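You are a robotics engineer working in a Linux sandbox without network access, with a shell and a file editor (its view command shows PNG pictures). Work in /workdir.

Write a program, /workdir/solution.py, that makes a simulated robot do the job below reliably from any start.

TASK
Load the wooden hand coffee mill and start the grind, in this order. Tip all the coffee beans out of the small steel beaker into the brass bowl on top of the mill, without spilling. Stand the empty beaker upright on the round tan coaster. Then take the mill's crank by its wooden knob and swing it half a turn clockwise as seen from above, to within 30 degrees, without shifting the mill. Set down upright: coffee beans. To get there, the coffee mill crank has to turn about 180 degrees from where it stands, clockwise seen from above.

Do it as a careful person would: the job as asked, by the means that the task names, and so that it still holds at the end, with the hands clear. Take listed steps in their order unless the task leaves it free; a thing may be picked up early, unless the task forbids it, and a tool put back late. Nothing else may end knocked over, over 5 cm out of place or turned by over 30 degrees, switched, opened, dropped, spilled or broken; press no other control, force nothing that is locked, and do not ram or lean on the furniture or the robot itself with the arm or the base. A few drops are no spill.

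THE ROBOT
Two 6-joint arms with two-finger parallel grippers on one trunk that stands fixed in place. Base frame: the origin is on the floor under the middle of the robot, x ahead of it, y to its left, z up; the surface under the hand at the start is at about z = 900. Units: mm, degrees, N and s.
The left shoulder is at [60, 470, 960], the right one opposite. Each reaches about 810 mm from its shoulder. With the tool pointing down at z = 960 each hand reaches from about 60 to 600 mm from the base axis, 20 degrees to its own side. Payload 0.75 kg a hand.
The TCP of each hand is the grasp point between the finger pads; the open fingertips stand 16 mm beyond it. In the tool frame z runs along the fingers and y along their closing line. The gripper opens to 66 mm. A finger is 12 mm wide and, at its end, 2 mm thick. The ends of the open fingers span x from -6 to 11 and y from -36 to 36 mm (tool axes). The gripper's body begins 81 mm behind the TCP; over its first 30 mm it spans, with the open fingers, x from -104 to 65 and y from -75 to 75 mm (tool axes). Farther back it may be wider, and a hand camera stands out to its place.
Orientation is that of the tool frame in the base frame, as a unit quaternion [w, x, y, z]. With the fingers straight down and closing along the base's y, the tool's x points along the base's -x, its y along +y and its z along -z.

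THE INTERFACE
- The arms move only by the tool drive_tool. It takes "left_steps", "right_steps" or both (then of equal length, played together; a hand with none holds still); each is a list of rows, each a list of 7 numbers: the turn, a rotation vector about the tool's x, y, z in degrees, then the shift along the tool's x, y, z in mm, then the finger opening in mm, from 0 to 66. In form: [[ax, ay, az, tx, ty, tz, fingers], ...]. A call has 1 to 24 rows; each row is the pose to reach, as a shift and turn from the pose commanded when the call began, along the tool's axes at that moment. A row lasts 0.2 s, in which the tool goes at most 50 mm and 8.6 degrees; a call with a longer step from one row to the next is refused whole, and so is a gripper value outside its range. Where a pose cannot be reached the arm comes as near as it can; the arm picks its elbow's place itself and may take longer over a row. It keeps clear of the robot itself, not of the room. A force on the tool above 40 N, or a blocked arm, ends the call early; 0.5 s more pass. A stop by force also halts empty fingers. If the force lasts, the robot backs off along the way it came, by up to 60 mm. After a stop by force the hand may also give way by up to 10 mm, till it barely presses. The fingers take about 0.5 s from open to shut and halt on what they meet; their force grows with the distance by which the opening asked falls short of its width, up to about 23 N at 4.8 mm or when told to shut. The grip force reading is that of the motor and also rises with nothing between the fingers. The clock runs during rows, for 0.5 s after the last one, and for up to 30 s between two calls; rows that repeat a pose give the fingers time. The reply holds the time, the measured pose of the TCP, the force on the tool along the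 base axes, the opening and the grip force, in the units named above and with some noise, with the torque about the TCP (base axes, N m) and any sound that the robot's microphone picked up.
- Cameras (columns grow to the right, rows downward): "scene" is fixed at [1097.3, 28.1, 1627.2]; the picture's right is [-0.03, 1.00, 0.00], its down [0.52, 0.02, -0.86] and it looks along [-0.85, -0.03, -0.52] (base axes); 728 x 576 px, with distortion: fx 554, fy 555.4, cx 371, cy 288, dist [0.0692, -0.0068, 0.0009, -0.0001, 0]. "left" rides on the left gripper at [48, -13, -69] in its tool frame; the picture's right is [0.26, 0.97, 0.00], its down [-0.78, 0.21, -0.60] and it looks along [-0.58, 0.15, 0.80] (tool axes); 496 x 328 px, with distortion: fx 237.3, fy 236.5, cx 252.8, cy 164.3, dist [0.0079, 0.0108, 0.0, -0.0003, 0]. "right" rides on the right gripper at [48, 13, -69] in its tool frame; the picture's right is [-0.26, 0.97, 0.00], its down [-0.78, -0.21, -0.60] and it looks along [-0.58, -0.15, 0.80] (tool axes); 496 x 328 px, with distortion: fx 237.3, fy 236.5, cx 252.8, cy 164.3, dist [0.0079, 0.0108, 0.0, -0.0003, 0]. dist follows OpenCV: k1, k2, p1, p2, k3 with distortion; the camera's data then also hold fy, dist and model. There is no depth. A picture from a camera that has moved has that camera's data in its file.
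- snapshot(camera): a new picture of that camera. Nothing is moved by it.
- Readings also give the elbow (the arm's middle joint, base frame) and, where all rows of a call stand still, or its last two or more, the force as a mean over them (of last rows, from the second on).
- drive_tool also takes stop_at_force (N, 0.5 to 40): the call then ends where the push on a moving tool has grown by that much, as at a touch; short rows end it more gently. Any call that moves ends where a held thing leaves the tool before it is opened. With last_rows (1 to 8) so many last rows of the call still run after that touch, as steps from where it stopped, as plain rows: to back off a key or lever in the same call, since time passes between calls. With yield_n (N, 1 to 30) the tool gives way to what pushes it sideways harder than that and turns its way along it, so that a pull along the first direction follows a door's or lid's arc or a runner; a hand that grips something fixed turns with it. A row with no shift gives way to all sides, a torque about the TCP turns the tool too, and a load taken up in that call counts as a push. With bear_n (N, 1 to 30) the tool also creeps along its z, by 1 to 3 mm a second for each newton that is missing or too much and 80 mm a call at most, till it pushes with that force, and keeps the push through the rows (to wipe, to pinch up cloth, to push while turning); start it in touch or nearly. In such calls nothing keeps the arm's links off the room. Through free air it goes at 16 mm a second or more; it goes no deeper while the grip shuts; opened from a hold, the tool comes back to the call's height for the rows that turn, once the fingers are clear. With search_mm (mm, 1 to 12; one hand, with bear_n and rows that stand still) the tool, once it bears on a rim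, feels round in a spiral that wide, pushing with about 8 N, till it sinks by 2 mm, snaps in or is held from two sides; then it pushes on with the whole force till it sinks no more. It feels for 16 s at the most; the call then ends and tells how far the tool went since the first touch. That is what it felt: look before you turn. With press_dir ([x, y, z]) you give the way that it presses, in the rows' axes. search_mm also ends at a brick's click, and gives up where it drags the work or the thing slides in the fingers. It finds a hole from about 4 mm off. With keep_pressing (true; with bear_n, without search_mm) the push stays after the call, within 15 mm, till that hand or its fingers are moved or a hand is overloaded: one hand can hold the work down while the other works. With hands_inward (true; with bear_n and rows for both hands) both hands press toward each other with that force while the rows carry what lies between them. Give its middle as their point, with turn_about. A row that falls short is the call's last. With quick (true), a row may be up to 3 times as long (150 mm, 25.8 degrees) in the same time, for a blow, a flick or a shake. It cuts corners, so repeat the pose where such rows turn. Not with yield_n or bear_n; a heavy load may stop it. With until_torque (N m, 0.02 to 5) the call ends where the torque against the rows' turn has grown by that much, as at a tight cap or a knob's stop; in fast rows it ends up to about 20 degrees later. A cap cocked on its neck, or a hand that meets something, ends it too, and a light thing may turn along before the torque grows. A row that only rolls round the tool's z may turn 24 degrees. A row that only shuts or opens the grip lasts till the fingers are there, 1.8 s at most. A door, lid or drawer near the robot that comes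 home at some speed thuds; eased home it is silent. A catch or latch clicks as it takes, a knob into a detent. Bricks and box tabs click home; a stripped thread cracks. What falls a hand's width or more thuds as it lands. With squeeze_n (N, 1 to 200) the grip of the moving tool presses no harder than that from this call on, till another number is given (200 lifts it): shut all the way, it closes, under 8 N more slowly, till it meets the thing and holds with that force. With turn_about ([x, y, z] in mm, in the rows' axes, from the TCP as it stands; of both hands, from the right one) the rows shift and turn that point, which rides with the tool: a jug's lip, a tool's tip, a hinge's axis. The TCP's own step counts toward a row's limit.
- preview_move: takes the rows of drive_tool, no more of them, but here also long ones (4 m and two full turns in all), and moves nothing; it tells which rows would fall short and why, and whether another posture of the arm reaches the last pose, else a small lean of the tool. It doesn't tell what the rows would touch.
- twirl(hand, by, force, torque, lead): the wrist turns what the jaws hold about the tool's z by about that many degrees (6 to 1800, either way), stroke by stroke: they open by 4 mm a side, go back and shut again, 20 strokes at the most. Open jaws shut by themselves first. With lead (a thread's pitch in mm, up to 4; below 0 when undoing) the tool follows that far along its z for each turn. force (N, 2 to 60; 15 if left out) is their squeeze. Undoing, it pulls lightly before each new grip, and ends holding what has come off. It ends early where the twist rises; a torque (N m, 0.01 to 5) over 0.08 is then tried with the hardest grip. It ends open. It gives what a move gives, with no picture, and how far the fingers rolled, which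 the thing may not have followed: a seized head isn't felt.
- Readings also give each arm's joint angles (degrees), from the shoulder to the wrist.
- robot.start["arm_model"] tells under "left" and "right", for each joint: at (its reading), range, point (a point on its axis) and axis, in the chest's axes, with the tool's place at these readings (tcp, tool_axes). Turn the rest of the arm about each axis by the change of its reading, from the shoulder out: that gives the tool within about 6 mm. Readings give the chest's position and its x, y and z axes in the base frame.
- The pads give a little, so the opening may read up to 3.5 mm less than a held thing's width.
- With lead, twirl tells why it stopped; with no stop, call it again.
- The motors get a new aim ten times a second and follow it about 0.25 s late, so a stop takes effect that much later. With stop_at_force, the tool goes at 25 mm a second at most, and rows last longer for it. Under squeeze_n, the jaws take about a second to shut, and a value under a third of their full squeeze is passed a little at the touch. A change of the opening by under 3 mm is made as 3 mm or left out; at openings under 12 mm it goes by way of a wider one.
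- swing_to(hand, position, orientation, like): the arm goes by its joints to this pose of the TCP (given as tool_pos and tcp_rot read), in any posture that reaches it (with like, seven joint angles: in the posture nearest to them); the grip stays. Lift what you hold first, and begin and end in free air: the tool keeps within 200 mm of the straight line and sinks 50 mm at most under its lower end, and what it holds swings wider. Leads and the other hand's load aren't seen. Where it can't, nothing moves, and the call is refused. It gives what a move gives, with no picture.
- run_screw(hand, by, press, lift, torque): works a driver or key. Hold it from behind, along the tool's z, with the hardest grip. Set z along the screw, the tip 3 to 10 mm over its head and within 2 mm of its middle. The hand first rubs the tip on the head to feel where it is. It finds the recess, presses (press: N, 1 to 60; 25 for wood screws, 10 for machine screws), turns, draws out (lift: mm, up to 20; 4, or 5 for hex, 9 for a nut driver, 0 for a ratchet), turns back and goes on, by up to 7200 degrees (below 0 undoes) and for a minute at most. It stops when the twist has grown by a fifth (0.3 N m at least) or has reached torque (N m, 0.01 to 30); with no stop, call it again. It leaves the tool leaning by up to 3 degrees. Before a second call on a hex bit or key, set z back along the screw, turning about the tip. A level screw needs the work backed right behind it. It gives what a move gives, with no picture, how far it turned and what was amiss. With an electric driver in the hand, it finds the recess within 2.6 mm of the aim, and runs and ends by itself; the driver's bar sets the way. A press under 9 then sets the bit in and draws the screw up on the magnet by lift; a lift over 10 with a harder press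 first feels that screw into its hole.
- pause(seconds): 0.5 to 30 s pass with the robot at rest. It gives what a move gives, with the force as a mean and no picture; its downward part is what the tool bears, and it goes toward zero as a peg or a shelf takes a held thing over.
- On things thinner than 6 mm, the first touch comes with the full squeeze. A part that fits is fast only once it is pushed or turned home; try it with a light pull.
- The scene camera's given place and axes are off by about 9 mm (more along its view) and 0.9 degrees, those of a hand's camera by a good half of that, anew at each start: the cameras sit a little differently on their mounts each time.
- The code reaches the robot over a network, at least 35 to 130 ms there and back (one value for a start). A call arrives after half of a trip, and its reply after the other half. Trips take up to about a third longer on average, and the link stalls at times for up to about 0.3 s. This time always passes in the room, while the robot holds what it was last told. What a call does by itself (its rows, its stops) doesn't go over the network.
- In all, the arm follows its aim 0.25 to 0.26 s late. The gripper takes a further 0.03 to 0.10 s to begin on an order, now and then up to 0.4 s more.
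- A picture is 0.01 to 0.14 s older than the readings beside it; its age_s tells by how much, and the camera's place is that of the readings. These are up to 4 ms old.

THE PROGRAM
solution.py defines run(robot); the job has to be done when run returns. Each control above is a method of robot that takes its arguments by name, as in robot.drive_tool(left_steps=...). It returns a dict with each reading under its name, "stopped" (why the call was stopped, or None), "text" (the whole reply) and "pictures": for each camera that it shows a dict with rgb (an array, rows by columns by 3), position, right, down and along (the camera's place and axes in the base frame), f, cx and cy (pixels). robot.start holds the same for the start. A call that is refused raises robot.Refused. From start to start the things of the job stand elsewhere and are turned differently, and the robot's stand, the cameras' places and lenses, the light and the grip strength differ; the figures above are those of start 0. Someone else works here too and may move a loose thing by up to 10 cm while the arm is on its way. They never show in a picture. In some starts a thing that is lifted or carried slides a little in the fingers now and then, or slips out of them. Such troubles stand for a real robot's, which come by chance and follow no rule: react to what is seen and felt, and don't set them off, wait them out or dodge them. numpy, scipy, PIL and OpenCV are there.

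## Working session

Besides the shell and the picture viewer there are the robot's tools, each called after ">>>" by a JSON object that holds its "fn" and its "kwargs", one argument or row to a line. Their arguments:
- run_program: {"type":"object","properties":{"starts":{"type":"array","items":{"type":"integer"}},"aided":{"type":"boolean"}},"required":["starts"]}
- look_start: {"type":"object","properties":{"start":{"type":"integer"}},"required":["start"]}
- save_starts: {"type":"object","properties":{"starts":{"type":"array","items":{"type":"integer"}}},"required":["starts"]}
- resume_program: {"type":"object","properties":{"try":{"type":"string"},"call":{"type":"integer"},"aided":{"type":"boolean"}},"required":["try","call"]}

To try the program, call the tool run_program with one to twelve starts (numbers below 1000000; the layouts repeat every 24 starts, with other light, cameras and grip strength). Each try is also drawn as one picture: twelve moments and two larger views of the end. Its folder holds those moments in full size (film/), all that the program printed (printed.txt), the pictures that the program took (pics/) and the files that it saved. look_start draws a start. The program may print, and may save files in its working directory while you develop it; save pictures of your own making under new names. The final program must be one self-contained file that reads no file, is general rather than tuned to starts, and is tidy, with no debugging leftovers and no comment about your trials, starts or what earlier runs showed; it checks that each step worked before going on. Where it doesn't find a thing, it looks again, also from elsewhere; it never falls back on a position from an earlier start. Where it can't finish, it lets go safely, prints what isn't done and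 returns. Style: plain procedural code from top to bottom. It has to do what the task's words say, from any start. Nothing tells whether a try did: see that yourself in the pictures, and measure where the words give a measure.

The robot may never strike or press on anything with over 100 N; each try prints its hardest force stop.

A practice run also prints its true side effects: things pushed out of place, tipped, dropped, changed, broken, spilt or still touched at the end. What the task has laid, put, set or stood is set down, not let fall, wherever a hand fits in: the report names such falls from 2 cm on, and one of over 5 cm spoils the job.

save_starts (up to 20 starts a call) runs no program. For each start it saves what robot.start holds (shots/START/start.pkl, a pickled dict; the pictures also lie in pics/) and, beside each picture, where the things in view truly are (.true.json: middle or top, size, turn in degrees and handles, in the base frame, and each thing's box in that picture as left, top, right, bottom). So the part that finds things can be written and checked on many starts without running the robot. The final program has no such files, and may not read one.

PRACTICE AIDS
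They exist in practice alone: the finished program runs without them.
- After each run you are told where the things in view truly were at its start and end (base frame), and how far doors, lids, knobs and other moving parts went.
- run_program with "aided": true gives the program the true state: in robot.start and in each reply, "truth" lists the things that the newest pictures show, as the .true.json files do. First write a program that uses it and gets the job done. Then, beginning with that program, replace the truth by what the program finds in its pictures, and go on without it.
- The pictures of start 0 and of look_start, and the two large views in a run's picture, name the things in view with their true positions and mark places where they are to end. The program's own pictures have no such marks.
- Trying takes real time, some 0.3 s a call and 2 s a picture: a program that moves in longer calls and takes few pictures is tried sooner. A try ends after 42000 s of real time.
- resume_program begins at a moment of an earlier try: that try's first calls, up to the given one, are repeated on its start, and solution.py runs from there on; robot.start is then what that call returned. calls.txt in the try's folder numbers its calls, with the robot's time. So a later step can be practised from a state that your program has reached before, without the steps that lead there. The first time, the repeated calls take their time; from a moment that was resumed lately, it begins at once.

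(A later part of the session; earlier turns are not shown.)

```bash
cd /workdir && ./lg 20 9 | head -220
```

```text
mounts {'left': np.float64(1.0), 'right': np.float64(0.99)}
 picture 0 scene load_mill/survey/find
 adopt mill q0.60 sh1.00 su2 at [500.8 12.1 900. ] moved [500.8 12.1 0. ] err [-2.2 5.1 0. ] -19.0
 picture 1 scene load_mill/survey/find
 adopt cup q0.84 sh1.00 su0 at [ 489.2 -224.7 900.1] moved [ 489.2 -224.7 0.1] err [-2.8 4.3 -0.4] tilt 0/0 
 picture 2 scene load_mill/survey/find
 adopt coaster q0.83 sh0.67 su0 at [498.6 183.4 900. ] moved [498.6 183.4 0. ] err [-1.4 6.4 0.5] 
7 t10.7 look/travel/swing l n0 pos[ 431.3 107.2 1229.3] q[ -35 12 53 -24 75 -108] w66.0 g0.0
 picture 3 left inspect_mill/inspect/look
 adopt mill q0.62 sh1.00 su4 at [508.9 17.1 900. ] moved [8. 3.3 0. ] err [ 5.9 10.1 0. ] -19.7
 adopt crank q0.91 sh0.75 su0 at [ 568.2 53.2 1124. ] moved [-10.7 36. 0. ] err -0.4 [ 5.2 10.2 0. ] now 40.0 30.6
 adopt coaster q0.77 sh1.00 su0 at [507. 187.2 900. ] moved [0.1 0.2 0. ] err [ 7. 10.2 0.5] 
10 t15.9 rest/travel/swing l n0 pos[ 298.4 461.1 1159.8] q[ 0 -19 91 -3 110 -1] w66.0 g0.1
11 t17.4 look/travel/swing r n0 pos[ 428.5 -257.7 1097.3] q[27 6 77 7 86 -5] w66.0 g0.0
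 picture 4 right pick_cup/inspect/look
 poor cup q0.27 sh1.00 su4
 poor cup q0.25 sh1.00 su5
 adopt cup q0.82 sh1.00 su3 at [ 494.9 -221.6 900.2] moved [-0.4 -2.1 0.1] err [ 2.9 7.4 -0.3] tilt 0/0 
14 t21.9 pick_cup/travel/swing r n0 pos[ 379. -293.5 1019.4] q[ 29 -25 146 2 -6 3] w66.0 g0.0
15 t23.1 pick_cup/travel/swing r n0 pos[ 439.2 -259.6 969.8] q[ 29 -4 139 1 -20 4] w66.0 g0.0
 picture 5 right load_mill/take_cup/pick_cup
 poor cup q0.30 sh1.00 su38
 adopt cup q0.81 sh0.77 su2 at [ 494.6 -223. 900.4] moved [-0.3 -1.4 0.2] err [ 2.6 6. -0.1] tilt 0/0 
18 t26.1 take_cup/pick_cup/glide r n5 pos[ 464.5 -253.7 959.5] q[ 28 2 134 0 -22 1] w66.0 g0.0
 picture 6 right load_mill/take_cup/pick_cup
 adopt cup q0.88 sh0.74 su0 at [ 494.4 -223.1 900.4] moved [-0.2 -0.1 -0. ] err [ 2.4 5.9 -0.1] tilt 0/0 
21 t29.4 take_cup/pick_cup/glide r n6 pos[ 498.2 -235.9 943.1] q[ 28 10 127 0 -23 1] w66.0 g0.3
22 t31.0 take_cup/pick_cup/set_fingers r n4 pos[ 499.9 -235.9 943.5] q[ 28 10 127 1 -23 1] w54.6 g26.8
23 t32.4 pick_cup/shift/glide r n4 pos[ 497.7 -236.5 958.1] q[ 28 7 126 0 -18 2] w54.6 g26.8
24 t34.2 pick_cup/shift/glide r n6 pos[ 498. -236.6 993.8] q[ 28 3 124 1 -11 1] w54.6 g27.0
 picture 7 right take_cup/pick_cup/check_hold
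 adopt cup q0.92 sh0.71 su0 at [ 493.6 -225. 951.7] moved [0.8 0.3 0.1] err [2.3 6.3 0.2] tilt 1/1 [ 0.1 0.2 -0.2 -0.5 0.1 0.9]
27 t38.3 pour/travel/swing r n0 pos[ 499.1 -236.1 995.9] q[ 28 3 123 1 -11 1] w54.6 g26.3
28 swing_to REFUSED it found no way there; nothing moved
29 t39.8 travel/swing/swing r n0 pos[ 552.4 -199.9 1010.1] q[ 27 12 102 33 11 -36] w54.6 g27.3
30 t41.4 travel/swing/swing r n0 pos[ 574.8 -120.1 1079. ] q[ 25 22 80 66 33 -74] w54.6 g27.0
 picture 8 right pour/still_clear/check_hold
 adopt cup q0.88 sh0.71 su0 at [ 571.8 -111.7 1030.9] moved [-0. 0. -0.] err [0.8 6.5 1.4] tilt 0/1 [ 0.1 0.2 -0.3 -0.5 0.1 0.9]
33 t45.3 look/travel/swing l n0 pos[ 458.4 125.9 1249.6] q[-25 16 50 -49 78 -83] w66.0 g0.0
 picture 9 left load_mill/pour/look
 adopt mill q0.66 sh0.86 su1 at [506.7 13.8 900. ] moved [-0.2 -0.4 0. ] err [3.7 6.8 0. ] -19.5
 poor cup q0.32 sh0.95 su7
 adopt cup q0.89 sh0.95 su1 at [ 572.6 -112.3 1030.1] moved [-0.1 -0.4 -1.1] err [1.8 6. 0.6] tilt 0/1 [ 0.1 0.4 -0.2 -0.5 0.1 1. ]
36 t52.6 pour/tip/glide r n18 pos[ 562.4 -96.7 1092.4] q[ 39 23 67 -10 40 -35] w54.6 g26.8
 picture 10 right pour/still_clear/check_hold
 adopt cup q0.89 sh0.71 su0 at [ 573.4 -115.2 1062.8] moved [ 0. -0. -0.] err [1.8 4.7 0.8] tilt 45/45 [ 0.1 0.4 -0.2 -0.5 0.1 1. ]
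 picture 11 left load_mill/pour
 adopt mill q0.59 sh0.86 su2 at [506.6 13.8 900. ] moved [-0.1 0.1 0. ] err [3.6 6.8 0. ] -19.5
 adopt cup q0.73 sh1.00 su3 at [ 575. -116. 1060.7] moved [ 1.5 -1.5 -1.8] err [ 3.6 3.9 -2.2] tilt 45/45 [ 0.1 0.4 -0.2 -0.6 0.1 1. ]
41 t60.1 pour/tip/glide r n10 pos[ 548.7 -73. 1101.9] q[ 48 28 58 -37 53 -32] w54.6 g27.1
 picture 12 right pour/still_clear/check_hold
 adopt cup q0.91 sh0.71 su0 at [ 565.1 -100.8 1088. ] moved [-0. -0. 0.] err [ 2.9 3.8 -1.7] tilt 70/70 [ 0.1 0.4 -0.2 -0.5 0.1 1. ]
 picture 13 left load_mill/pour
 adopt mill q0.61 sh0.86 su2 at [506.7 11.9 900. ] moved [-0.2 -0. 0. ] err [3.7 4.9 0. ] -19.2
 adopt cup q0.76 sh0.87 su3 at [ 566.4 -102.3 1086.3] moved [ 1. -1.8 -0.9] err [ 4.4 1.5 -3.4] tilt 70/70 [ 0.1 0.5 -0.3 -0.6 0.1 1. ]
46 t68.2 pour/tip/glide r n12 pos[ 544.2 -67.2 1105.1] q[ 51 30 56 -47 57 -34] w54.6 g27.5
 picture 14 right pour/still_clear/check_hold
 adopt cup q0.92 sh0.71 su0 at [ 562.8 -97.9 1098.9] moved [-0. -0. -0.] err [ 4.5 1.5 -3.2] tilt 82/82 [ 0.1 0.5 -0.3 -0.6 0.1 1. ]
49 t73.0 pour/tip/glide r n12 pos[ 541.3 -61.9 1108.2] q[ 54 33 52 -56 62 -37] w54.6 g27.5
 picture 15 right pour/still_clear/check_hold
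 adopt cup q0.85 sh0.71 su0 at [ 559.6 -92.5 1111.7] moved [-0. -0. -0.] err [ 4.2 2.3 -3.1] tilt 94/94 [ 0.1 0.5 -0.3 -0.6 0.1 1. ]
52 t77.9 pour/tip/glide r n12 pos[ 537.9 -54.2 1116.2] q[ 56 36 50 -66 66 -42] w54.6 g26.7
 picture 16 right pour/still_clear/check_hold
 adopt cup q0.90 sh0.71 su0 at [ 555. -82.3 1130.7] moved [-0. -0. -0.] err [ 5.2 1.7 -3.1] tilt 108/108 [ 0.1 0.5 -0.3 -0.6 0.1 1. ]
55 t83.3 pour/tip/glide r n15 pos[ 531.8 -41.7 1124.1] q[ 59 41 48 -82 71 -51] w54.6 g27.1
 picture 17 right load_mill/pour/check_hold
 adopt cup q0.90 sh0.71 su0 at [ 544.5 -61. 1152.7] moved [-0. 0. -0.] err [ 5.3 2. -2.4] tilt 130/130 [ 0.1 0.5 -0.3 -0.6 0.1 1. ]
58 t90.6 looks_empty/tip/glide r n24 pos[ 546.7 -72. 1102. ] q[ 48 27 59 -37 52 -31] w54.6 g26.6
59 t93.3 looks_empty/tip/glide r n10 pos[ 559.1 -96.8 1096.1] q[ 39 22 68 -10 39 -36] w54.6 g26.9
 picture 18 left load_mill/pour/looks_empty
 poor cup q0.24 sh1.00 su2
 adopt cup q0.71 sh1.00 su0 at [ 573.4 -118.9 1061.9] moved [ 0.1 -0.5 -0.4] err [ 4.8 1.8 -4. ] tilt 45/45 [ 0.1 0.5 -0.3 -0.6 0.1 1. ]
62 t98.9 pour/tip/glide r n18 pos[ 572.3 -119.9 1083.5] q[ 25 21 81 68 33 -77] w54.6 g27.2
63 t100.8 rest/travel/swing l n0 pos[ 293.3 462.4 1162.3] q[ 2 -20 90 -5 111 1] w66.0 g0.1
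64 t104.0 put_aside/travel/swing r n0 pos[ 513.9 -158.9 1132.4] q[ 23 6 92 64 36 -72] w54.6 g26.9
65 swing_to REFUSED it found no way there; nothing moved
66 t105.5 travel/swing/swing r n0 pos[ 423.4 -111.7 1066.2] q[ 41 -1 108 33 16 -36] w54.6 g26.7
67 t106.9 travel/swing/swing r n0 pos[ 300.6 -66. 1050.6] q[ 59 -8 124 9 -3 -7] w54.6 g27.5
68 t108.1 put_aside/travel/swing r n0 pos[ 334.5 -5.9 1001.6] q[ 59 9 115 0 -10 1] w54.6 g26.9
 picture 19 right regrip/put_aside/check_hold
 adopt cup q0.92 sh0.71 su0 at [329. 0.7 954.4] moved [ 0. -0. 0.] err [ 3.1 -0.4 -2.1] tilt 0/1 [ 0.1 0.5 -0.3 -0.6 0.1 1. ]
71 t111.0 put_aside/set_down/glide r n1 pos[ 335.7 -4.6 1002.4] q[ 59 9 114 0 -11 2] w54.6 g27.0
72 t112.4 set_down/shift/glide r n4 pos[335.6 -5.6 989.3] q[ 59 11 115 -1 -13 2] w54.6 g26.8
73 t113.7 set_down/shift/glide r n4 pos[335.9 -5.3 977.6] q[ 59 12 116 -1 -15 2] w54.6 g26.7
74 t115.1 set_down/shift/glide r n4 pos[337.3 -5.8 965.6] q[ 59 14 117 0 -17 1] w54.6 g26.7
75 t116.3 set_down/shift/glide r n3 pos[337.5 -6.6 953.5] q[ 59 15 117 1 -19 0] w54.6 g26.9
76 t117.2 set_down/shift/glide r n2 pos[337.5 -6.6 950.8] q[ 59 15 118 1 -19 0] w54.6 g26.6
77 t118.2 set_down/shift/glide r n2 pos[337.5 -6.2 947.3] q[ 59 16 118 1 -20 0] w54.6 g27.1
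78 t119.2 set_down/shift/glide r n2 pos[337.3 -5.7 945.7] q[ 59 16 118 1 -20 0] w54.6 g27.0
79 t120.2 set_down/shift/glide r n2 pos[337.6 -5.4 945.7] q[ 59 16 118 1 -21 0] w54.6 g27.6
80 t121.1 set_down/shift/glide r n2 pos[338.1 -5.1 945.2] q[ 59 16 118 1 -22 0] w54.4 g26.5
81 t122.1 set_down/shift/glide r n2 pos[337.3 -6.3 945.5] q[ 59 16 118 0 -21 1] w54.4 g27.5
82 t124.3 put_aside/set_down/set_fingers r n4 pos[337.5 -6.5 945.5] q[ 59 16 118 1 -21 0] w65.5 g0.0
83 t127.3 set_down/shift/glide r n12 pos[304.8 -62. 966.9] q[ 59 4 131 -1 -21 2] w65.5 g0.1
84 t128.5 rest/travel/swing r n0 pos[ 267.7 -121.3 1017.5] q[ 59 -16 140 -1 -11 2] w65.5 g0.0
85 t131.7 rest/travel/swing r n0 pos[ 293. -468.8 1161.1] q[ -1 -20 91 2 110 1] w65.5 g0.0
86 t133.7 look/travel/swing l n0 pos[ 297.9 69. 1098.6] q[-54 15 64 -12 90 6] w66.0 g0.1
 picture 20 left pick_cup/inspect/look
 adopt cup q0.85 sh1.00 su1 at [330.6 0.9 900. ] moved [ 0.1 1. -0. ] err [ 3.6 1.9 -0.5] tilt 0/0 
 poor mill q0.27 sh0.53 su13
 adopt mill q0.70 sh0.53 su1 at [507.5 8.6 900. ] moved [-0.1 -0.1 0. ] err [4.5 1.6 0. ] -18.8
89 t139.4 pick_cup/travel/swing l n0 pos[ 275.5 127.8 1020.2] q[-58 -17 139 -2 -7 -1] w66.0 g0.1
90 t140.6 pick_cup/travel/swing l n0 pos[312.8 69.6 973.1] q[-58 2 130 -4 -18 1] w66.0 g0.0
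 picture 21 left stand_on_coaster/regrip/pick_cup
 poor cup q0.39 sh0.79 su0
 poor cup q0.50 sh0.89 su70
 poor cup q0.48 sh0.70 su23
 poor cup q0.29 sh1.00 su70
 FAIL cup q0.48 sh0.70 su23 at [330.7 1.5 900. ] moved [0. 0. 0.] err [-13.3 83.5 -0.5] tilt 0/0 
93 t142.8 stand_on_coaster/regrip/pick_cup l n1 pos[313.8 67.9 974.5] q[-58 2 130 -4 -18 1] w66.0 g0.1
94 t144.4 look/travel/swing l n0 pos[ 274.6 127.7 1019.5] q[-58 -17 139 -4 -7 1] w66.0 g0.1
95 t147.1 look/travel/swing l n0 pos[ 293.9 70.7 1098.6] q[-54 14 65 -12 90 8] w66.0 g0.1
 picture 22 left pick_cup/inspect/look
 poor cup q0.19 sh1.00 su0
 poor cup q0.18 sh1.00 su21
 poor cup q0.17 sh1.00 su12
 poor cup q0.21 sh1.00 su11
 adopt cup q0.86 sh1.00 su0 at [347.4 -78.5 900. ] moved [ 16.7 -80. 0. ] err [ 3.4 3.5 -0.5] tilt 0/0 
98 t150.7 look/travel/swing l n0 pos[ 271.4 -30.9 1103.6] q[-66 24 51 -2 82 -74] w66.0 g0.2
 picture 23 left pick_cup/inspect/look
 adopt cup q0.86 sh1.00 su1 at [348.2 -79.5 900. ] moved [ 0.8 -1. 0.1] err [ 4.2 2.5 -0.5] tilt 0/0 
 poor mill q0.41 sh1.00 su8
 poor mill q0.34 sh0.98 su6
 adopt mill q0.59 sh0.99 su5 at [507.4 8.9 900. ] moved [-0. 0.3 0. ] err [4.4 1.9 0. ] -18.8
101 t156.7 pick_cup/travel/swing l n0 pos[ 299.7 50.9 1020.8] q[-60 -2 124 -4 -7 1] w66.0 g0.0
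102 t157.8 pick_cup/travel/swing l n0 pos[332.9 -9.9 973.3] q[-61 14 113 -4 -13 1] w66.0 g0.1
 picture 24 left stand_on_coaster/regrip/pick_cup
 poor cup q0.44 sh1.00 su61
 adopt cup q0.87 sh0.82 su1 at [347.3 -78.9 900.1] moved [-0. 0.4 0.2] err [ 3.3 3.1 -0.4] tilt 0/0 
105 t161.0 regrip/pick_cup/glide l n5 pos[343.4 -33.1 961.2] q[-61 19 108 -5 -12 1] w66.0 g0.1
 picture 25 left stand_on_coaster/regrip/pick_cup
 adopt cup q0.87 sh0.87 su0 at [347.2 -78.7 900.1] moved [-0.1 0.2 0. ] err [ 3.2 3.3 -0.4] tilt 0/0 
108 t164.3 regrip/pick_cup/glide l n6 pos[360.8 -66.5 945.6] q[-61 27 98 -6 -11 2] w66.0 g0.1
109 t165.8 regrip/pick_cup/set_fingers l n4 pos[361.1 -68. 945.9] q[-61 27 98 -6 -10 2] w54.8 g26.6
110 t167.2 pick_cup/shift/glide l n4 pos[358.6 -67.6 961.3] q[-61 25 98 -3 -8 -1] w54.8 g26.9
111 t169.0 pick_cup/shift/glide l n6 pos[356.5 -69.9 996.6] q[-61 22 95 -11 -2 7] w54.8 g27.4
 picture 26 left regrip/pick_cup/check_hold
 adopt cup q0.80 sh0.86 su0 at [346. -79.4 951.4] moved [ 0.7 -0.5 -0.1] err [-0.3 0.4 0.9] tilt 1/1 [-0. -0.5 0.1 0. 0.3 0.3]
114 t173.3 stand_on_coaster/travel/swing l n0 pos[285.7 73.2 997.5] q[-61 -4 132 -4 -13 0] w54.8 g26.4
115 t174.6 stand_on_coaster/travel/swing l n0 pos[ 450.3 228.8 1003.6] q[-32 -5 130 -6 -10 1] w54.8 g27.0
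116 t175.7 stand_on_coaster/travel/swing l n0 pos[ 507.9 192.2 1006.1] q[-32 6 116 -5 -7 0] w54.8 g27.0
 picture 27 left stand_on_coaster/check_hold
 adopt cup q0.80 sh0.86 su0 at [504.6 177.2 961.1] moved [-0. 0. 0.] err [ 4. 1.4 -2.4] tilt 1/1 [-0. -0.5 0.1 0. 0.3 0.3]
119 t179.6 look/travel/swing r n0 pos[ 336.9 -13.6 1128.9] q[56 8 76 9 54 36] w65.5 g0.1
120 t180.6 look/travel/swing r n0 pos[ 373.1 46.3 1079.2] q[56 23 64 9 51 36] w65.5 g0.1
 picture 28 right stand_on_coaster/inspect/look
 adopt coaster q0.91 sh1.00 su4 at [507.8 183.6 900. ] moved [2.7 5.8 0. ] err [7.8 6.6 0.5] 
 poor cup q0.37 sh0.89 su10
 adopt cup q0.77 sh0.92 su10 at [506.9 176.9 965.4] moved [ 1.2 -0.4 3.4] err [4.9 1.1 1.9] tilt 0/1 [-0.1 -0.3 0.1 -0.1 0.3 0.3]
123 t183.5 rest/travel/swing r n0 pos[ 336.1 -11.8 1129.4] q[56 9 76 9 54 36] w65.5 g0.1
124 t185.4 rest/travel/swing r n0 pos[ 291.4 -468. 1160.5] q[ 0 -20 91 1 111 1] w65.5 g0.0
125 t186.2 stand_on_coaster/set_down/glide l n1 pos[ 511.9 193. 1006.4] q[-32 7 115 -3 -7 -2] w54.8 g26.8
126 t187.4 set_down/shift/glide l n3 pos[512. 195.6 995.8] q[-32 8 116 -5 -9 0] w54.6 g26.9
127 t188.3 set_down/shift/glide l n2 pos[511.9 195. 984.1] q[-32 9 117 -3 -11 -1] w54.6 g26.7
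128 t189.3 set_down/shift/glide l n2 pos[512.1 195. 971.2] q[-32 11 118 -3 -13 -2] w54.6 g26.9
129 t190.3 set_down/shift/glide l n2 pos[512.9 195.9 959.5] q[-32 12 118 -4 -15 -1] w54.6 g26.8
130 t191.3 set_down/shift/glide l n2 pos[513. 195.8 955.2] q[-32 13 119 -3 -16 -1] w54.6 g26.7
131 t192.3 set_down/shift/glide l n2 pos[513.6 198. 952.7] q[-32 13 119 -6 -17 1] w54.6 g26.7
132 t193.3 set_down/shift/glide l n2 pos[513.8 197.8 950.5] q[-32 13 119 -5 -17 1] w54.6 g27.0
133 t194.3 set_down/shift/glide l n2 pos[514.4 197.1 950.1] q[-32 14 119 -5 -18 1] w54.6 g26.7
134 t195.3 set_down/shift/glide l n2 pos[514.8 196.8 950. ] q[-32 14 119 -5 -18 0] w54.6 g26.5
135 t196.2 set_down/shift/glide l n2 pos[513.8 197.3 949.8] q[-32 14 119 -5 -17 0] w54.4 g26.2
136 t197.6 stand_on_coaster/set_down/set_fingers l n4 pos[513.9 197. 950.3] q[-32 13 119 -4 -17 0] w65.5 g0.2
137 t200.6 set_down/shift/glide l n12 pos[458.2 230.3 974.1] q[-31 0 132 -3 -16 -1] w65.5 g0.1
138 t202.2 look/travel/swing l n0 pos[ 396.8 262.9 1023. ] q[-32 -19 140 -5 -5 1] w65.5 g0.1
139 t204.3 look/travel/swing l n0 pos[ 444.1 240.3 1100.3] q[-16 -1 96 -42 63 -56] w65.5 g0.1
 picture 29 left stand_on_coaster/inspect/look
 adopt cup q0.71 sh1.00 su1 at [509.8 180.3 907.1] moved [1.1 0.3 0.1] err [ 6.8 2.3 -0.4] tilt 0/0 
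 poor coaster q0.54 sh0.75 su2
 adopt coaster q0.63 sh0.73 su3 at [504.6 179. 900. ] moved [-2. 0.2 0. ] err [ 4.6 2. -0.5] 
142 t208.0 rest/travel/swing l n0 pos[ 291.3 461.9 1160.8] q[ 1 -20 91 -4 111 0] w65.5 g0.1
143 t210.8 look/travel/swing l n0 pos[ 451.2 71.5 1198.9] q[ -41 21 43 -13 77 -146] w65.5 g0.1
 picture 30 left inspect_mill/inspect/look
 adopt mill q0.58 sh1.00 su2 at [507.7 8.9 900. ] moved [ 0.2 -0.1 0. ] err [4.7 1.9 0. ] -19.0
 adopt crank q0.87 sh1.00 su0 at [ 567.5 45.2 1124. ] moved [-0.1 0.1 0. ] err 0.2 [4.5 2.2 0. ] now 40.0 31.2
146 t216.0 stroke/travel/swing l n0 pos[ 520.4 67.5 1199.7] q[-51 23 52 40 56 -47] w65.5 g0.2
147 t217.1 stroke/travel/swing l n0 pos[ 522. 69.4 1150. ] q[-51 21 65 47 49 -58] w65.5 g0.1
 picture 31 left turn_crank/stroke
 poor crank q0.56 sh1.00 su132
 poor crank q0.67 sh1.00 su86
 adopt crank q0.84 sh1.00 su3 at [ 567.4 45.2 1124. ] moved [-0.1 0.1 0. ] err 0.3 [4.4 2.2 0. ] now 40.0 31.2
150 t220.2 turn_crank/stroke/glide l n6 pos[ 546.6 65.1 1135.9] q[-49 25 61 45 47 -56] w65.5 g0.0
 picture 32 left turn_crank/stroke
 poor crank q0.22 sh1.00 su108
 poor crank q0.47 sh1.00 su107
 adopt crank q0.87 sh1.00 su0 at [ 567.4 45.3 1124. ] moved [-0. 0. 0.] err 0.3 [4.4 2.3 0. ] now 40.0 31.2
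153 t223.2 turn_crank/stroke/glide l n5 pos[ 570.4 58.8 1124.9] q[-48 30 54 42 47 -53] w65.5 g0.1
154 t227.4 turn_crank/stroke/set_fingers l n4 pos[ 572.6 59. 1126.1] q[-47 31 53 43 47 -53] w23.4 g2.9
155 t230.4 turn_crank/stroke/glide l n16 pos[ 584.4 35.8 1125.3] q[-41 30 56 7 30 -12] w20.7 g3.5 stopped=stopped in row 11 (left hand): the held thin
156 t232.2 turn_crank/stroke/set_fingers l n4 pos[ 584.4 36.3 1124.7] q[-41 30 55 7 31 -12] w65.7 g0.0
157 t234.7 stroke/shift/glide l n10 pos[ 545.2 64.7 1141.8] q[-41 19 70 10 28 -15] w65.7 g0.1
158 t237.4 look/travel/swing l n0 pos[ 452.3 72.5 1197.3] q[ -41 21 44 -13 76 -146] w65.7 g0.0
 picture 33 left inspect_mill/inspect/look
 poor mill q0.44 sh1.00 su3
 poor mill q0.38 sh1.00 su2
 adopt mill q0.57 sh1.00 su2 at [507.5 9.1 900. ] moved [-0.1 0.1 0. ] err [4.5 2.1 0. ] -18.9
 adopt crank q0.84 sh1.00 su1 at [ 575.1 26.8 1124. ] moved [-1. 4. 0.] err 0.6 [4.1 2.8 0. ] now 56.9 14.6
161 t242.6 stroke/travel/swing l n0 pos[ 531.3 58.8 1194.2] q[-50 21 59 42 44 -48] w65.7 g0.1
162 t243.6 stroke/travel/swing l n0 pos[ 533.4 60.4 1143.9] q[-50 20 70 52 38 -61] w65.7 g0.1
 picture 34 left turn_crank/stroke
 poor crank q0.56 sh1.00 su71
 adopt crank q0.94 sh1.00 su1 at [ 575.2 26.6 1124. ] moved [ 0.1 -0.2 0. ] err 0.5 [4.2 2.6 0. ] now 56.9 14.5
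165 t246.6 turn_crank/stroke/glide l n5 pos[ 556.5 50.8 1133.7] q[-48 25 64 49 36 -58] w65.7 g0.0
 picture 35 left turn_crank/stroke
 poor crank q0.33 sh0.86 su173
 adopt crank q0.77 sh1.00 su0 at [ 575.2 26.7 1124. ] moved [-0. 0. 0.] err 0.5 [4.2 2.7 0. ] now 56.9 14.5
168 t249.7 turn_crank/stroke/glide l n5 pos[ 579.8 40.6 1125.7] q[-47 31 57 46 36 -54] w65.7 g0.1
169 t254.0 turn_crank/stroke/set_fingers l n4 pos[ 582.9 41.5 1126.9] q[-46 31 56 45 36 -54] w22.8 g3.1
170 t256.4 turn_crank/stroke/glide l n16 pos[ 586.8 34.6 1123.6] q[-44 30 58 33 27 -39] w21.1 g3.1 stopped=stopped in row 7 (left hand): the held thin
171 t258.1 turn_crank/stroke/set_fingers l n4 pos[ 586.9 35.4 1123.4] q[-44 30 58 33 28 -39] w65.7 g0.0
172 t260.7 stroke/shift/glide l n10 pos[ 543. 58.6 1137.1] q[-46 19 73 41 25 -48] w65.7 g0.0
173 t262.0 look/travel/swing l n0 pos[ 539.8 57.5 1187.9] q[-46 19 64 29 33 -35] w65.7 g0.0
174 t264.1 look/travel/swing l n0 pos[ 452. 70.3 1197.8] q[ -41 21 44 -13 76 -146] w65.7 g0.0
 picture 36 left inspect_mill/inspect/look
 poor mill q0.40 sh1.00 su3
 poor mill q0.44 sh1.00 su2
 adopt mill q0.60 sh1.00 su2 at [507.4 9.2 900. ] moved [-0. 0.1 0. ] err [4.4 2.2 0. ] -18.9
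 adopt crank q0.84 sh1.00 su0 at [ 576.4 21.3 1124. ] moved [-0.4 2.1 0. ] err -0.0 [4.4 2.3 0. ] now 61.3 9.9
177 t269.3 stroke/travel/swing l n0 pos[ 533.4 53.3 1193.4] q[-50 22 58 41 44 -48] w65.7 g0.1
178 t270.3 stroke/travel/swing l n0 pos[ 534.9 55.5 1143.1] q[-50 21 68 51 38 -60] w65.7 g0.1
```

```bash
cd /workdir && W=200 ./lg 20 9 'stroke/(glide|set_fingers).*w[012]|adopt crank.*now' | awk '/stroke/ {print} /adopt crank/ {n=$(NF-1); if (n!=p) print "   now", n; p=n}' ; echo; W=200 ./lg 20 18 'stroke/(glide|set_fingers).*w[012]|adopt crank.*now' | awk '/stroke/ {print} /adopt crank/ {n=$(NF-1); if (n!=p) print "   now", n; p=n}'; echo;  W=200 ./lg 20 20 'stroke/(glide|set_fingers).*w[012]|adopt crank.*now' | awk '/stroke/ {print} /adopt crank/ {n=$(NF-1); if (n!=p) print "   now", n; p=n}'
```

```text
   now 40.0
154 t227.4 turn_crank/stroke/set_fingers l n4 pos[ 572.6 59. 1126.1] q[-47 31 53 43 47 -53] w23.4 g2.9
155 t230.4 turn_crank/stroke/glide l n16 pos[ 584.4 35.8 1125.3] q[-41 30 56 7 30 -12] w20.7 g3.5 stopped=stopped in row 11 (left hand): the held thing left the tool; the commanded pose is now the sto
   now 56.9
169 t254.0 turn_crank/stroke/set_fingers l n4 pos[ 582.9 41.5 1126.9] q[-46 31 56 45 36 -54] w22.8 g3.1
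170 t256.4 turn_crank/stroke/glide l n16 pos[ 586.8 34.6 1123.6] q[-44 30 58 33 27 -39] w21.1 g3.1 stopped=stopped in row 7 (left hand): the held thing left the tool; the commanded pose is now the sto
   now 61.3
185 t280.4 turn_crank/stroke/set_fingers l n4 pos[ 582.7 37.4 1125.5] q[-47 32 54 44 37 -52] w23.4 g1.9
186 t282.0 turn_crank/stroke/glide l n15 pos[ 586.5 30.8 1121.1] q[-45 32 56 36 30 -43] w22.1 g2.5 stopped=stopped in row 4 (left hand): the held thing left the tool; the commanded pose is now the sto
   now 65.3
201 t306.4 turn_crank/stroke/set_fingers l n4 pos[ 584.2 31.8 1125.7] q[-45 31 57 34 30 -40] w22.9 g2.3
202 t308.4 turn_crank/stroke/glide l n16 pos[ 587.7 26.2 1123.6] q[-43 31 58 23 25 -28] w20.6 g10.4 stopped=stopped in row 5 (left hand): the held thing left the tool; the commanded pose is now the st
   now 67.5
217 t332.8 turn_crank/stroke/set_fingers l n4 pos[ 584.4 29.2 1126.8] q[-45 31 56 34 30 -40] w22.9 g2.8
218 t335.0 turn_crank/stroke/glide l n16 pos[ 587.7 23. 1123.5] q[-43 31 57 22 25 -26] w20.8 g2.8 stopped=stopped in row 5 (left hand): the held thing left the tool; the commanded pose is now the stop
   now 69.9
233 t360.1 turn_crank/stroke/set_fingers l n4 pos[ 585.3 25.3 1126.1] q[-45 32 54 33 31 -39] w22.6 g2.7
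234 t362.1 turn_crank/stroke/glide l n15 pos[ 587.6 18.5 1122.3] q[-43 32 56 21 25 -26] w21.1 g3.2 stopped=stopped in row 4 (left hand): the held thing left the tool; the commanded pose is now the sto
   now 73.5
249 t386.8 turn_crank/stroke/set_fingers l n4 pos[ 583.4 20.8 1127.7] q[-43 31 56 16 26 -21] w23.4 g2.2
250 t389.2 turn_crank/stroke/glide l n13 pos[ 585. 10.2 1128.5] q[-40 33 54 -15 24 12] w21.0 g2.9 stopped=stopped in row 7 (left hand): the held thing left the tool; the commanded pose is now the stop
   now 77.6
269 t422.9 turn_crank/stroke/set_fingers r n4 pos[ 584.6 -12.9 1131. ] q[ 46 32 58 -45 23 50] w22.6 g3.1
270 t426.7 turn_crank/stroke/glide r n16 pos[ 573.3 -41.3 1127.3] q[ 52 36 53 -68 50 76] w22.8 g3.2
   now 101.8
285 t451.9 turn_crank/stroke/set_fingers r n4 pos[ 570.4 -34.3 1128.9] q[39 31 51 10 40 -9] w23.2 g2.9
286 t455.9 turn_crank/stroke/glide r n17 pos[ 533.7 -69.9 1125.1] q[ 52 28 57 -48 58 61] w23.6 g3.8
   now 141.9
301 t481.1 turn_crank/stroke/set_fingers r n4 pos[ 531.9 -63.1 1132.7] q[ 35 26 52 23 56 -28] w23.6 g1.8
302 t484.8 turn_crank/stroke/glide r n16 pos[ 487.7 -72.4 1123.2] q[ 51 19 66 -30 55 41] w23.8 g1.8
   now 175.3
317 t509.7 turn_crank/stroke/set_fingers r n4 pos[ 492.3 -65.6 1134. ] q[ 35 24 53 27 66 -35] w23.4 g2.5
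318 t514.1 turn_crank/stroke/glide r n19 pos[ 450.8 -42.7 1125.9] q[ 55 20 60 -24 62 37] w23.6 g3.5
   now 216.6

   now 40.0
180 t275.0 turn_crank/stroke/set_fingers l n4 pos[ 551.6 81.1 1135.4] q[-51 31 51 51 61 -60] w22.6 g3.0
181 t280.1 turn_crank/stroke/glide l n23 pos[ 574.2 41.7 1120.5] q[-40 30 54 -1 37 4] w19.9 g0.3 stopped=stopped in row 21 (left hand): the held thing left the tool; the commanded pose is now the stop
   now 69.9
195 t304.7 turn_crank/stroke/set_fingers l n4 pos[ 568.1 49.2 1134.8] q[-50 32 52 50 48 -55] w22.9 g3.4
196 t308.6 turn_crank/stroke/glide l n17 pos[ 571.7 15.7 1122.9] q[-42 31 56 4 29 -3] w20.8 g2.3 stopped=stopped in row 14 (left hand): the held thing left the tool; the commanded pose is now the stop
   now 93.9
209 t332.6 turn_crank/stroke/set_fingers l n4 pos[ 569.3 19.4 1128.8] q[-44 30 55 19 32 -19] w23.4 g1.8
210 t334.3 turn_crank/stroke/glide l n10 pos[ 569.5 15.2 1125.5] q[-43 30 55 9 30 -7] w21.8 g7.5 stopped=stopped in row 5 (left hand): the held thing left the tool; the commanded pose is now the stopp
   now 95.8
224 t359.7 turn_crank/stroke/set_fingers l n4 pos[ 566.9 15.6 1126.6] q[-42 28 61 2 22 0] w22.9 g1.8
225 t361.9 turn_crank/stroke/glide l n9 pos[ 565.7 4.3 1119.5] q[-39 31 58 -30 26 35] w21.0 g1.2 stopped=stopped in row 6 (left hand): the held thing left the tool; the commanded pose is now the stopp
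   now 100.9
240 t389.3 turn_crank/stroke/set_fingers l n4 pos[ 562.8 6. 1125.1] q[-41 28 65 -25 15 29] w22.6 g2.4
241 t391.4 turn_crank/stroke/glide l n13 pos[ 561.7 -0.3 1122.2] q[-38 30 63 -51 21 56] w20.8 g6.2 stopped=stopped in row 6 (left hand): the held thing left the tool; the commanded pose is now the sto
   now 104.4
256 t418.8 turn_crank/stroke/set_fingers l n4 pos[ 563.3 4.2 1124.4] q[-41 30 59 -15 24 18] w23.1 g3.1
257 t422.0 turn_crank/stroke/glide l n13 pos[ 553.9 -16.7 1118.7] q[-36 39 45 -50 44 57] w21.1 g2.1
   now 121.2
275 t457.3 turn_crank/stroke/set_fingers r n4 pos[ 557.4 -15.3 1136.3] q[43 30 52 -5 37 14] w23.4 g1.4
276 t461.2 turn_crank/stroke/glide r n16 pos[ 523.9 -39.3 1122.1] q[ 54 32 50 -46 61 64] w23.7 g2.1
   now 155.1
291 t487.7 turn_crank/stroke/set_fingers r n4 pos[ 527.3 -38.5 1147. ] q[ 33 29 50 42 56 -44] w23.2 g2.2
292 t491.6 turn_crank/stroke/glide r n16 pos[ 484.2 -46.2 1132.6] q[46 14 74 -7 35 16] w23.8 g2.5
   now 186.5
307 t518.7 turn_crank/stroke/set_fingers r n4 pos[ 489.8 -41.9 1148.4] q[ 34 27 50 41 65 -47] w23.6 g1.7
308 t522.5 turn_crank/stroke/glide r n16 pos[ 450.2 -28.4 1133.4] q[49 14 72 -1 42 10] w23.7 g2.1
   now 217.2

   now 40.0
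116 t182.8 turn_crank/stroke/set_fingers l n4 pos[ 602.5 13.4 1132.8] q[-47 38 47 49 32 -54] w22.6 g3.0
117 t184.7 turn_crank/stroke/glide l n12 pos[ 609.9 9.3 1128.4] q[-44 38 48 42 25 -47] w20.6 g2.0 stopped=stopped in row 4 (left hand): the held thing left the tool; the commanded pose is now the stop
   now 42.9
132 t209.3 turn_crank/stroke/set_fingers l n4 pos[ 605.5 10.4 1131.3] q[-46 39 45 48 32 -53] w22.8 g2.7
133 t211.0 turn_crank/stroke/glide l n12 pos[ 611.6 7.1 1127.8] q[-44 39 47 40 25 -44] w20.8 g2.0 stopped=stopped in row 4 (left hand): the held thing left the tool; the commanded pose is now the stop
   now 45.8
148 t235.8 turn_crank/stroke/set_fingers l n4 pos[ 609. 7.9 1131.6] q[-46 40 43 46 32 -51] w21.8 g3.5
149 t237.4 turn_crank/stroke/glide l n9 pos[ 616.8 3.5 1130.8] q[-44 40 45 35 24 -39] w20.2 g3.8 stopped=stopped in row 6 (left hand): the held thing left the tool; the commanded pose is now the stopp
   now 48.1
164 t261.9 turn_crank/stroke/set_fingers l n4 pos[ 611. 5.7 1132.9] q[-46 41 41 45 33 -50] w22.0 g1.4
165 t263.2 turn_crank/stroke/glide l n9 pos[ 613.3 5.2 1130.9] q[-45 41 43 42 30 -47] w20.8 g3.3 stopped=stopped in row 3 (left hand): the held thing left the tool; the commanded pose is now the stopp
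   now 47.5
181 t289.3 turn_crank/stroke/set_fingers l n4 pos[ 612.7 6.7 1128.4] q[-48 42 44 62 32 -66] w20.8 g2.7
182 t292.1 turn_crank/stroke/glide l n9 pos[ 628.3 -8.3 1128.4] q[-43 44 41 41 19 -44] w19.5 g3.0 stopped=stopped in row 8 (left hand): the held thing left the tool; the commanded pose is now the stop
   now 59.2
201 t325.5 turn_crank/stroke/set_fingers r n4 pos[ 617.6 -20.5 1136.1] q[ 31 42 40 56 38 -57] w23.1 g2.5
202 t327.9 turn_crank/stroke/glide r n9 pos[ 627.1 -44.6 1130.6] q[ 33 34 55 42 18 -43] w22.9 g2.2
   now 80.4
217 t353.0 turn_crank/stroke/set_fingers r n4 pos[ 625.7 -45. 1133.1] q[ 34 36 48 23 28 -23] w23.5 g2.3
218 t357.0 turn_crank/stroke/glide r n16 pos[ 625.6 -72.6 1127.4] q[ 40 32 56 -39 28 44] w23.5 g2.8
   now 102.3
232 t381.8 turn_crank/stroke/set_fingers r n4 pos[ 624.8 -70.9 1133.2] q[34 33 50 9 33 -9] w23.5 g2.5
233 t385.8 turn_crank/stroke/glide r n17 pos[ 598.7 -110.8 1126.3] q[ 45 32 53 -54 54 63] w23.8 g3.3
   now 141.1
249 t412.5 turn_crank/stroke/set_fingers r n4 pos[ 601. -113.3 1131.2] q[ 40 22 74 -66 23 71] w23.6 g1.0
250 t416.5 turn_crank/stroke/glide r n17 pos[ 552.6 -123.9 1120.2] q[ 53 36 53 -73 76 84] w23.8 g1.5
   now 177.8
266 t443.9 turn_crank/stroke/set_fingers r n4 pos[ 560.9 -122.5 1137.7] q[ 26 25 54 33 60 -42] w23.4 g3.7
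267 t448.1 turn_crank/stroke/glide r n18 pos[ 509.3 -110.6 1124.7] q[ 46 15 71 -28 50 38] w23.8 g3.2
   now 218.9
```

```bash
cd /workdir && for s in 10 11 12 13 14 15 16 17 19; do echo start $s; W=200 ./lg 20 $s 'stroke/(glide|set_fingers).*w[012]|adopt crank.*now' | awk '/stroke/ {print} /adopt crank/ {n=$(NF-1); if (n!=p) print "   now", n; p=n}' | sed 's/turn_crank.stroke.//; s/pos\[[^]]*\]//' | cut -c1-90; done
```

```text
start 10
   now 40.0
108 t169.8 set_fingers r n4  q[ 29 44 40 70 47 -71] w22.2 g2.1
109 t172.2 glide r n9  q[ 33 32 62 73 19 -74] w22.6 g3.0
   now 63.5
124 t198.7 set_fingers r n4  q[ 33 35 49 34 33 -36] w23.3 g2.4
125 t202.5 glide r n16  q[ 39 30 60 -27 24 29] w23.7 g2.8
   now 85.0
138 t226.2 set_fingers r n4  q[36 32 52 -1 33 1] w23.7 g1.6
139 t230.0 glide r n16  q[ 45 32 53 -55 53 64] w23.7 g2.1
   now 117.8
153 t254.1 set_fingers r n4  q[32 29 50 6 48 -6] w23.7 g2.4
154 t259.5 glide r n24  q[ 49 31 49 -51 76 68] w24.1 g2.3
   now 168.3
170 t287.0 set_fingers r n4  q[ 27 25 52 24 66 -34] w23.7 g2.0
171 t292.5 glide r n24  q[ 50 20 62 -35 69 51] w23.7 g2.4
   now 217.2
start 11
   now 40.0
104 t158.9 set_fingers r n4  q[ 45 34 47 13 40 -18] w23.3 g4.2
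105 t162.7 glide r n16  q[ 55 34 47 -48 54 54] w23.3 g3.8
   now 86.1
119 t185.9 set_fingers r n4  q[45 28 53 -4 42 2] w23.1 g3.9
120 t189.6 glide r n16  q[ 56 29 52 -52 68 64] w23.1 g3.3
   now 132.6
135 t215.3 set_fingers r n4  q[ 25 36 49 65 75 -77] w23.4 g3.3
136 t220.4 glide r n23  q[ 40 3 100 60 14 -66] w23.4 g3.4
   now 174.3
152 t248.3 set_fingers r n4  q[ 36 22 57 24 71 -44] w23.5 g3.8
153 t252.2 glide r n17  q[ 56 12 71 -22 58 29] w23.5 g3.1
   now 217.0
start 12
   now 40.0
199 t302.0 set_fingers r n4  q[ 48 24 56 16 50 -22] w23.6 g3.1
200 t307.4 glide r n24  q[ 58 25 56 -42 64 56] w23.6 g3.9
   now 99.0
214 t331.0 set_fingers r n4  q[47 20 60 -3 52 2] w23.2 g3.0
215 t336.4 glide r n24  q[ 60 23 57 -47 83 72] w22.8 g2.2
   now 160.2
230 t360.9 set_fingers r n4  q[ 36 18 60 22 76 -44] w23.6 g3.4
231 t366.3 glide r n24  q[ 58 4 79 -25 66 41] w23.6 g3.7
   now 215.3
start 13
   now 40.0
142 t218.5 set_fingers r n4  q[ 38 32 49 15 40 -21] w23.4 g3.7
143 t222.6 glide r n17  q[ 48 31 51 -48 53 54] w23.4 g3.6
   now 85.0
158 t246.8 set_fingers r n4  q[ 43 22 71 -51 25 52] w23.0 g4.3
159 t251.0 glide r n18  q[ 54 34 52 -72 77 82] w23.0 g2.7
   now 130.7
175 t279.4 set_fingers r n4  q[ 18 34 52 66 76 -81] w23.4 g3.3
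176 t284.3 glide r n21  q[ 34 2 101 62 16 -69] w23.6 g4.5
   now 173.0
192 t312.0 set_fingers r n4  q[ 30 20 59 25 72 -46] w23.6 g3.4
193 t316.2 glide r n17  q[ 50 11 72 -20 60 27] w23.6 g3.9
   now 215.8
start 14
   now 40.0
111 t171.8 set_fingers r n4  q[ 48 23 59 10 50 -16] w22.9 g3.2
112 t177.2 glide r n24  q[ 58 26 54 -46 72 62] w23.7 g3.2
   now 98.9
126 t199.9 set_fingers r n4  q[44 20 57 -2 62 0] w23.4 g2.9
127 t205.3 glide r n24  q[ 58 21 58 -41 88 70] w23.7 g3.2
   now 158.5
142 t229.3 set_fingers r n4  q[ 34 16 62 25 81 -52] w23.7 g3.0
143 t234.7 glide r n24  q[ 59 3 81 -22 66 35] w23.7 g2.4
   now 214.6
start 15
   now 40.0
106 t168.2 set_fingers r n4  q[ 41 34 45 15 40 -19] w23.5 g1.8
107 t172.1 glide r n16  q[ 50 34 46 -46 53 52] w23.8 g2.1
   now 83.2
121 t196.1 set_fingers r n4  q[41 28 52 -3 42 1] w23.5 g3.4
122 t200.0 glide r n16  q[ 52 30 50 -50 67 62] w23.8 g3.8
   now 127.8
137 t226.8 set_fingers r n4  q[ 21 36 51 72 73 -83] w23.1 g3.0
138 t232.2 glide r n24  q[ 35 4 102 91 15 -97] w23.3 g3.4
139 t233.0 glide r n1  q[ 36 3 102 92 12 -98] w23.5 g4.4
   now 172.2
154 t260.6 set_fingers r n4  q[ 33 22 56 26 70 -44] w23.5 g3.5
155 t264.7 glide r n17  q[ 52 13 70 -20 58 27] w23.5 g3.2
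   now 214.1
start 16
   now 40.0
106 t164.3 set_fingers r n4  q[ 35 37 49 68 45 -71] w22.8 g4.0
107 t166.7 glide r n9  q[ 40 27 67 62 18 -64] w22.8 g3.9
   now 62.0
121 t191.9 set_fingers r n4  q[ 42 32 48 16 39 -18] w23.4 g3.3
122 t195.9 glide r n17  q[ 51 31 51 -41 50 50] w23.4 g3.8
   now 100.7
137 t221.2 set_fingers r n4  q[ 48 23 69 -49 27 55] w22.8 g3.7
138 t226.2 glide r n17  q[ 57 35 51 -67 74 80] w21.4 g3.9 stopped=stopped in row 17 (right
   now 143.0
154 t253.3 set_fingers r n4  q[ 22 33 53 70 72 -81] w23.8 g1.9
155 t257.3 glide r n17  q[ 35 4 98 71 19 -76] w23.8 g2.4
   now 178.7
171 t285.0 set_fingers r n4  q[ 30 23 56 37 71 -55] w23.4 g2.8
172 t288.9 glide r n17  q[49 8 79 -8 47 12] w23.8 g3.1
   now 217.5
start 17
   now 40.0
138 t215.4 set_fingers r n4  q[ 38 23 57 17 49 -16] w23.3 g1.8
139 t220.8 glide r n24  q[ 50 23 58 -40 69 63] w23.7 g2.6
   now 98.5
153 t244.2 set_fingers r n4  q[36 18 61 4 59 0] w23.3 g3.1
154 t249.6 glide r n24  q[ 52 19 61 -36 85 72] w23.7 g2.8
   now 157.5
169 t274.4 set_fingers r n4  q[ 26 17 61 33 83 -57] w23.7 g3.1
170 t279.8 glide r n24  q[ 50 3 81 -12 62 27] w23.7 g3.2
   now 211.5
start 19
   now 40.0
175 t258.4 set_fingers l n4  q[-45 28 50 44 74 -55] w23.3 g3.3
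176 t263.8 glide l n24  q[-34 27 53 -13 52 22] w22.9 g2.3
   now 95.1
190 t286.8 set_fingers l n4  q[-44 26 56 32 50 -34] w23.7 g1.0
191 t292.2 glide l n24  q[-33 30 51 -39 59 54] w23.7 g2.1
192 t293.1 glide l n1  q[-33 30 50 -40 61 57] w23.7 g1.5
   now 156.8
206 t316.9 set_fingers l n4  q[-46 25 56 12 50 -9] w22.9 g3.7
207 t322.3 glide l n24  q[-32 25 55 -44 77 69] w23.7 g4.3
208 t323.1 glide l n1  q[-32 26 54 -45 79 71] w23.7 g4.5
   now 220.8
```

```bash
cd /workdir && cat dev/hold.py; ls dev; cat dev/t24.py | head -30
```

```text
"""true pose of the held cup against the tool reading, call by call (aided runs)"""
import sys,glob,pickle
exec(open('/workdir/dev/off.py').read())
for a in sys.argv[1:]:
    r,s=a.split(':');d=glob.glob(f'/workdir/runs/{int(r):03d}_start{s}')[0]
    L,V=pickle.load(open(d+'/log.pkl','rb'));print('==',a);last=None
    for i,(n,kw,r) in enumerate(L):
        t=[t for t in (r.get('truth') or []) if 'bean' in t['name']]
        if not t or 'right_width' not in r: continue
        for h in HANDS:
            if 35<r[h+'_width']<62 and r[h+'_finger_force']>8:
                p,R=read_pose(r,h);c=(np.array(t[0]['centre'])-p)@R
                if last is None or np.linalg.norm(c-last[0])>3 or abs(r[h+'_width']-last[1])>0.25:
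                    print(i+1,n,h[0],f"t{r['time_s']:.0f} z{p[2]:.0f} w{r[h+'_width']} g{r[h+'_finger_force']}",c,'tilt',t[0].get('tilt'));last=c,r[h+'_width']
base.py
e1.py
e2.py
e3.py
hold.py
kin.py
kinsim.py
multi.py
off.py
show.py
sum.py
t1.py
t10.py
t11.py
t12.py
t13.py
t14.py
t15.py
t16.py
t17.py
t18.py
t19.py
t2.py
t20.py
t21.py
t22.py
t23.py
t24.py
t25.py
t26.py
t3.py
t4.py
t5.py
t6.py
t7.py
t8.py
t9.py
vis0.py
x_crank.py
x_play.py
x_var.py
z_log.py
"""replays the close pictures with the present code"""
exec(open('/workdir/dev/off.py').read())
R={}
for d in sorted(glob.glob('/workdir/runs/0[1-9]*_start*')):
    tag=d.split('/')[-1]
    if int(tag[:3]) not in eval(sys.argv[1]): continue
    for v in pickle.load(open(d+'/log.pkl','rb'))[1]:
        w=v.state
        name='crank' if v.tag.endswith('/stroke') else 'cup' if v.tag.endswith('pick_cup') or ('pour' in v.tag and v.camera!=w.holder) else None
        if not name or (tag=='018_start7' and name=='crank' and v.n<56): continue
        v.image=v.image.astype(np.float32)/140;v.fingers=v.fingers.astype(np.float32)
        for h in HANDS: w.cov[AT[h+' joints'],AT[h+' joints']]+=np.diag(JOINT_PLAY**2)
        r=fit_nearby(w,v,name,{'crank':32,'cup':20}[name]);key=name+' '+v.tag.split('/')[-1]
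        R.setdefault(key,[]).append((round(float(r.quality),2),round(float(r.share),2),int(r.surprise),f'{int(tag[:3])}:{tag[9:]}:{v.n}'))
for k,r in R.items(): r.sort();print(k,len(r),'median',r[len(r)//2][0],'maxsu',sorted(a[2] for a in r)[-4:],r[:9])
```

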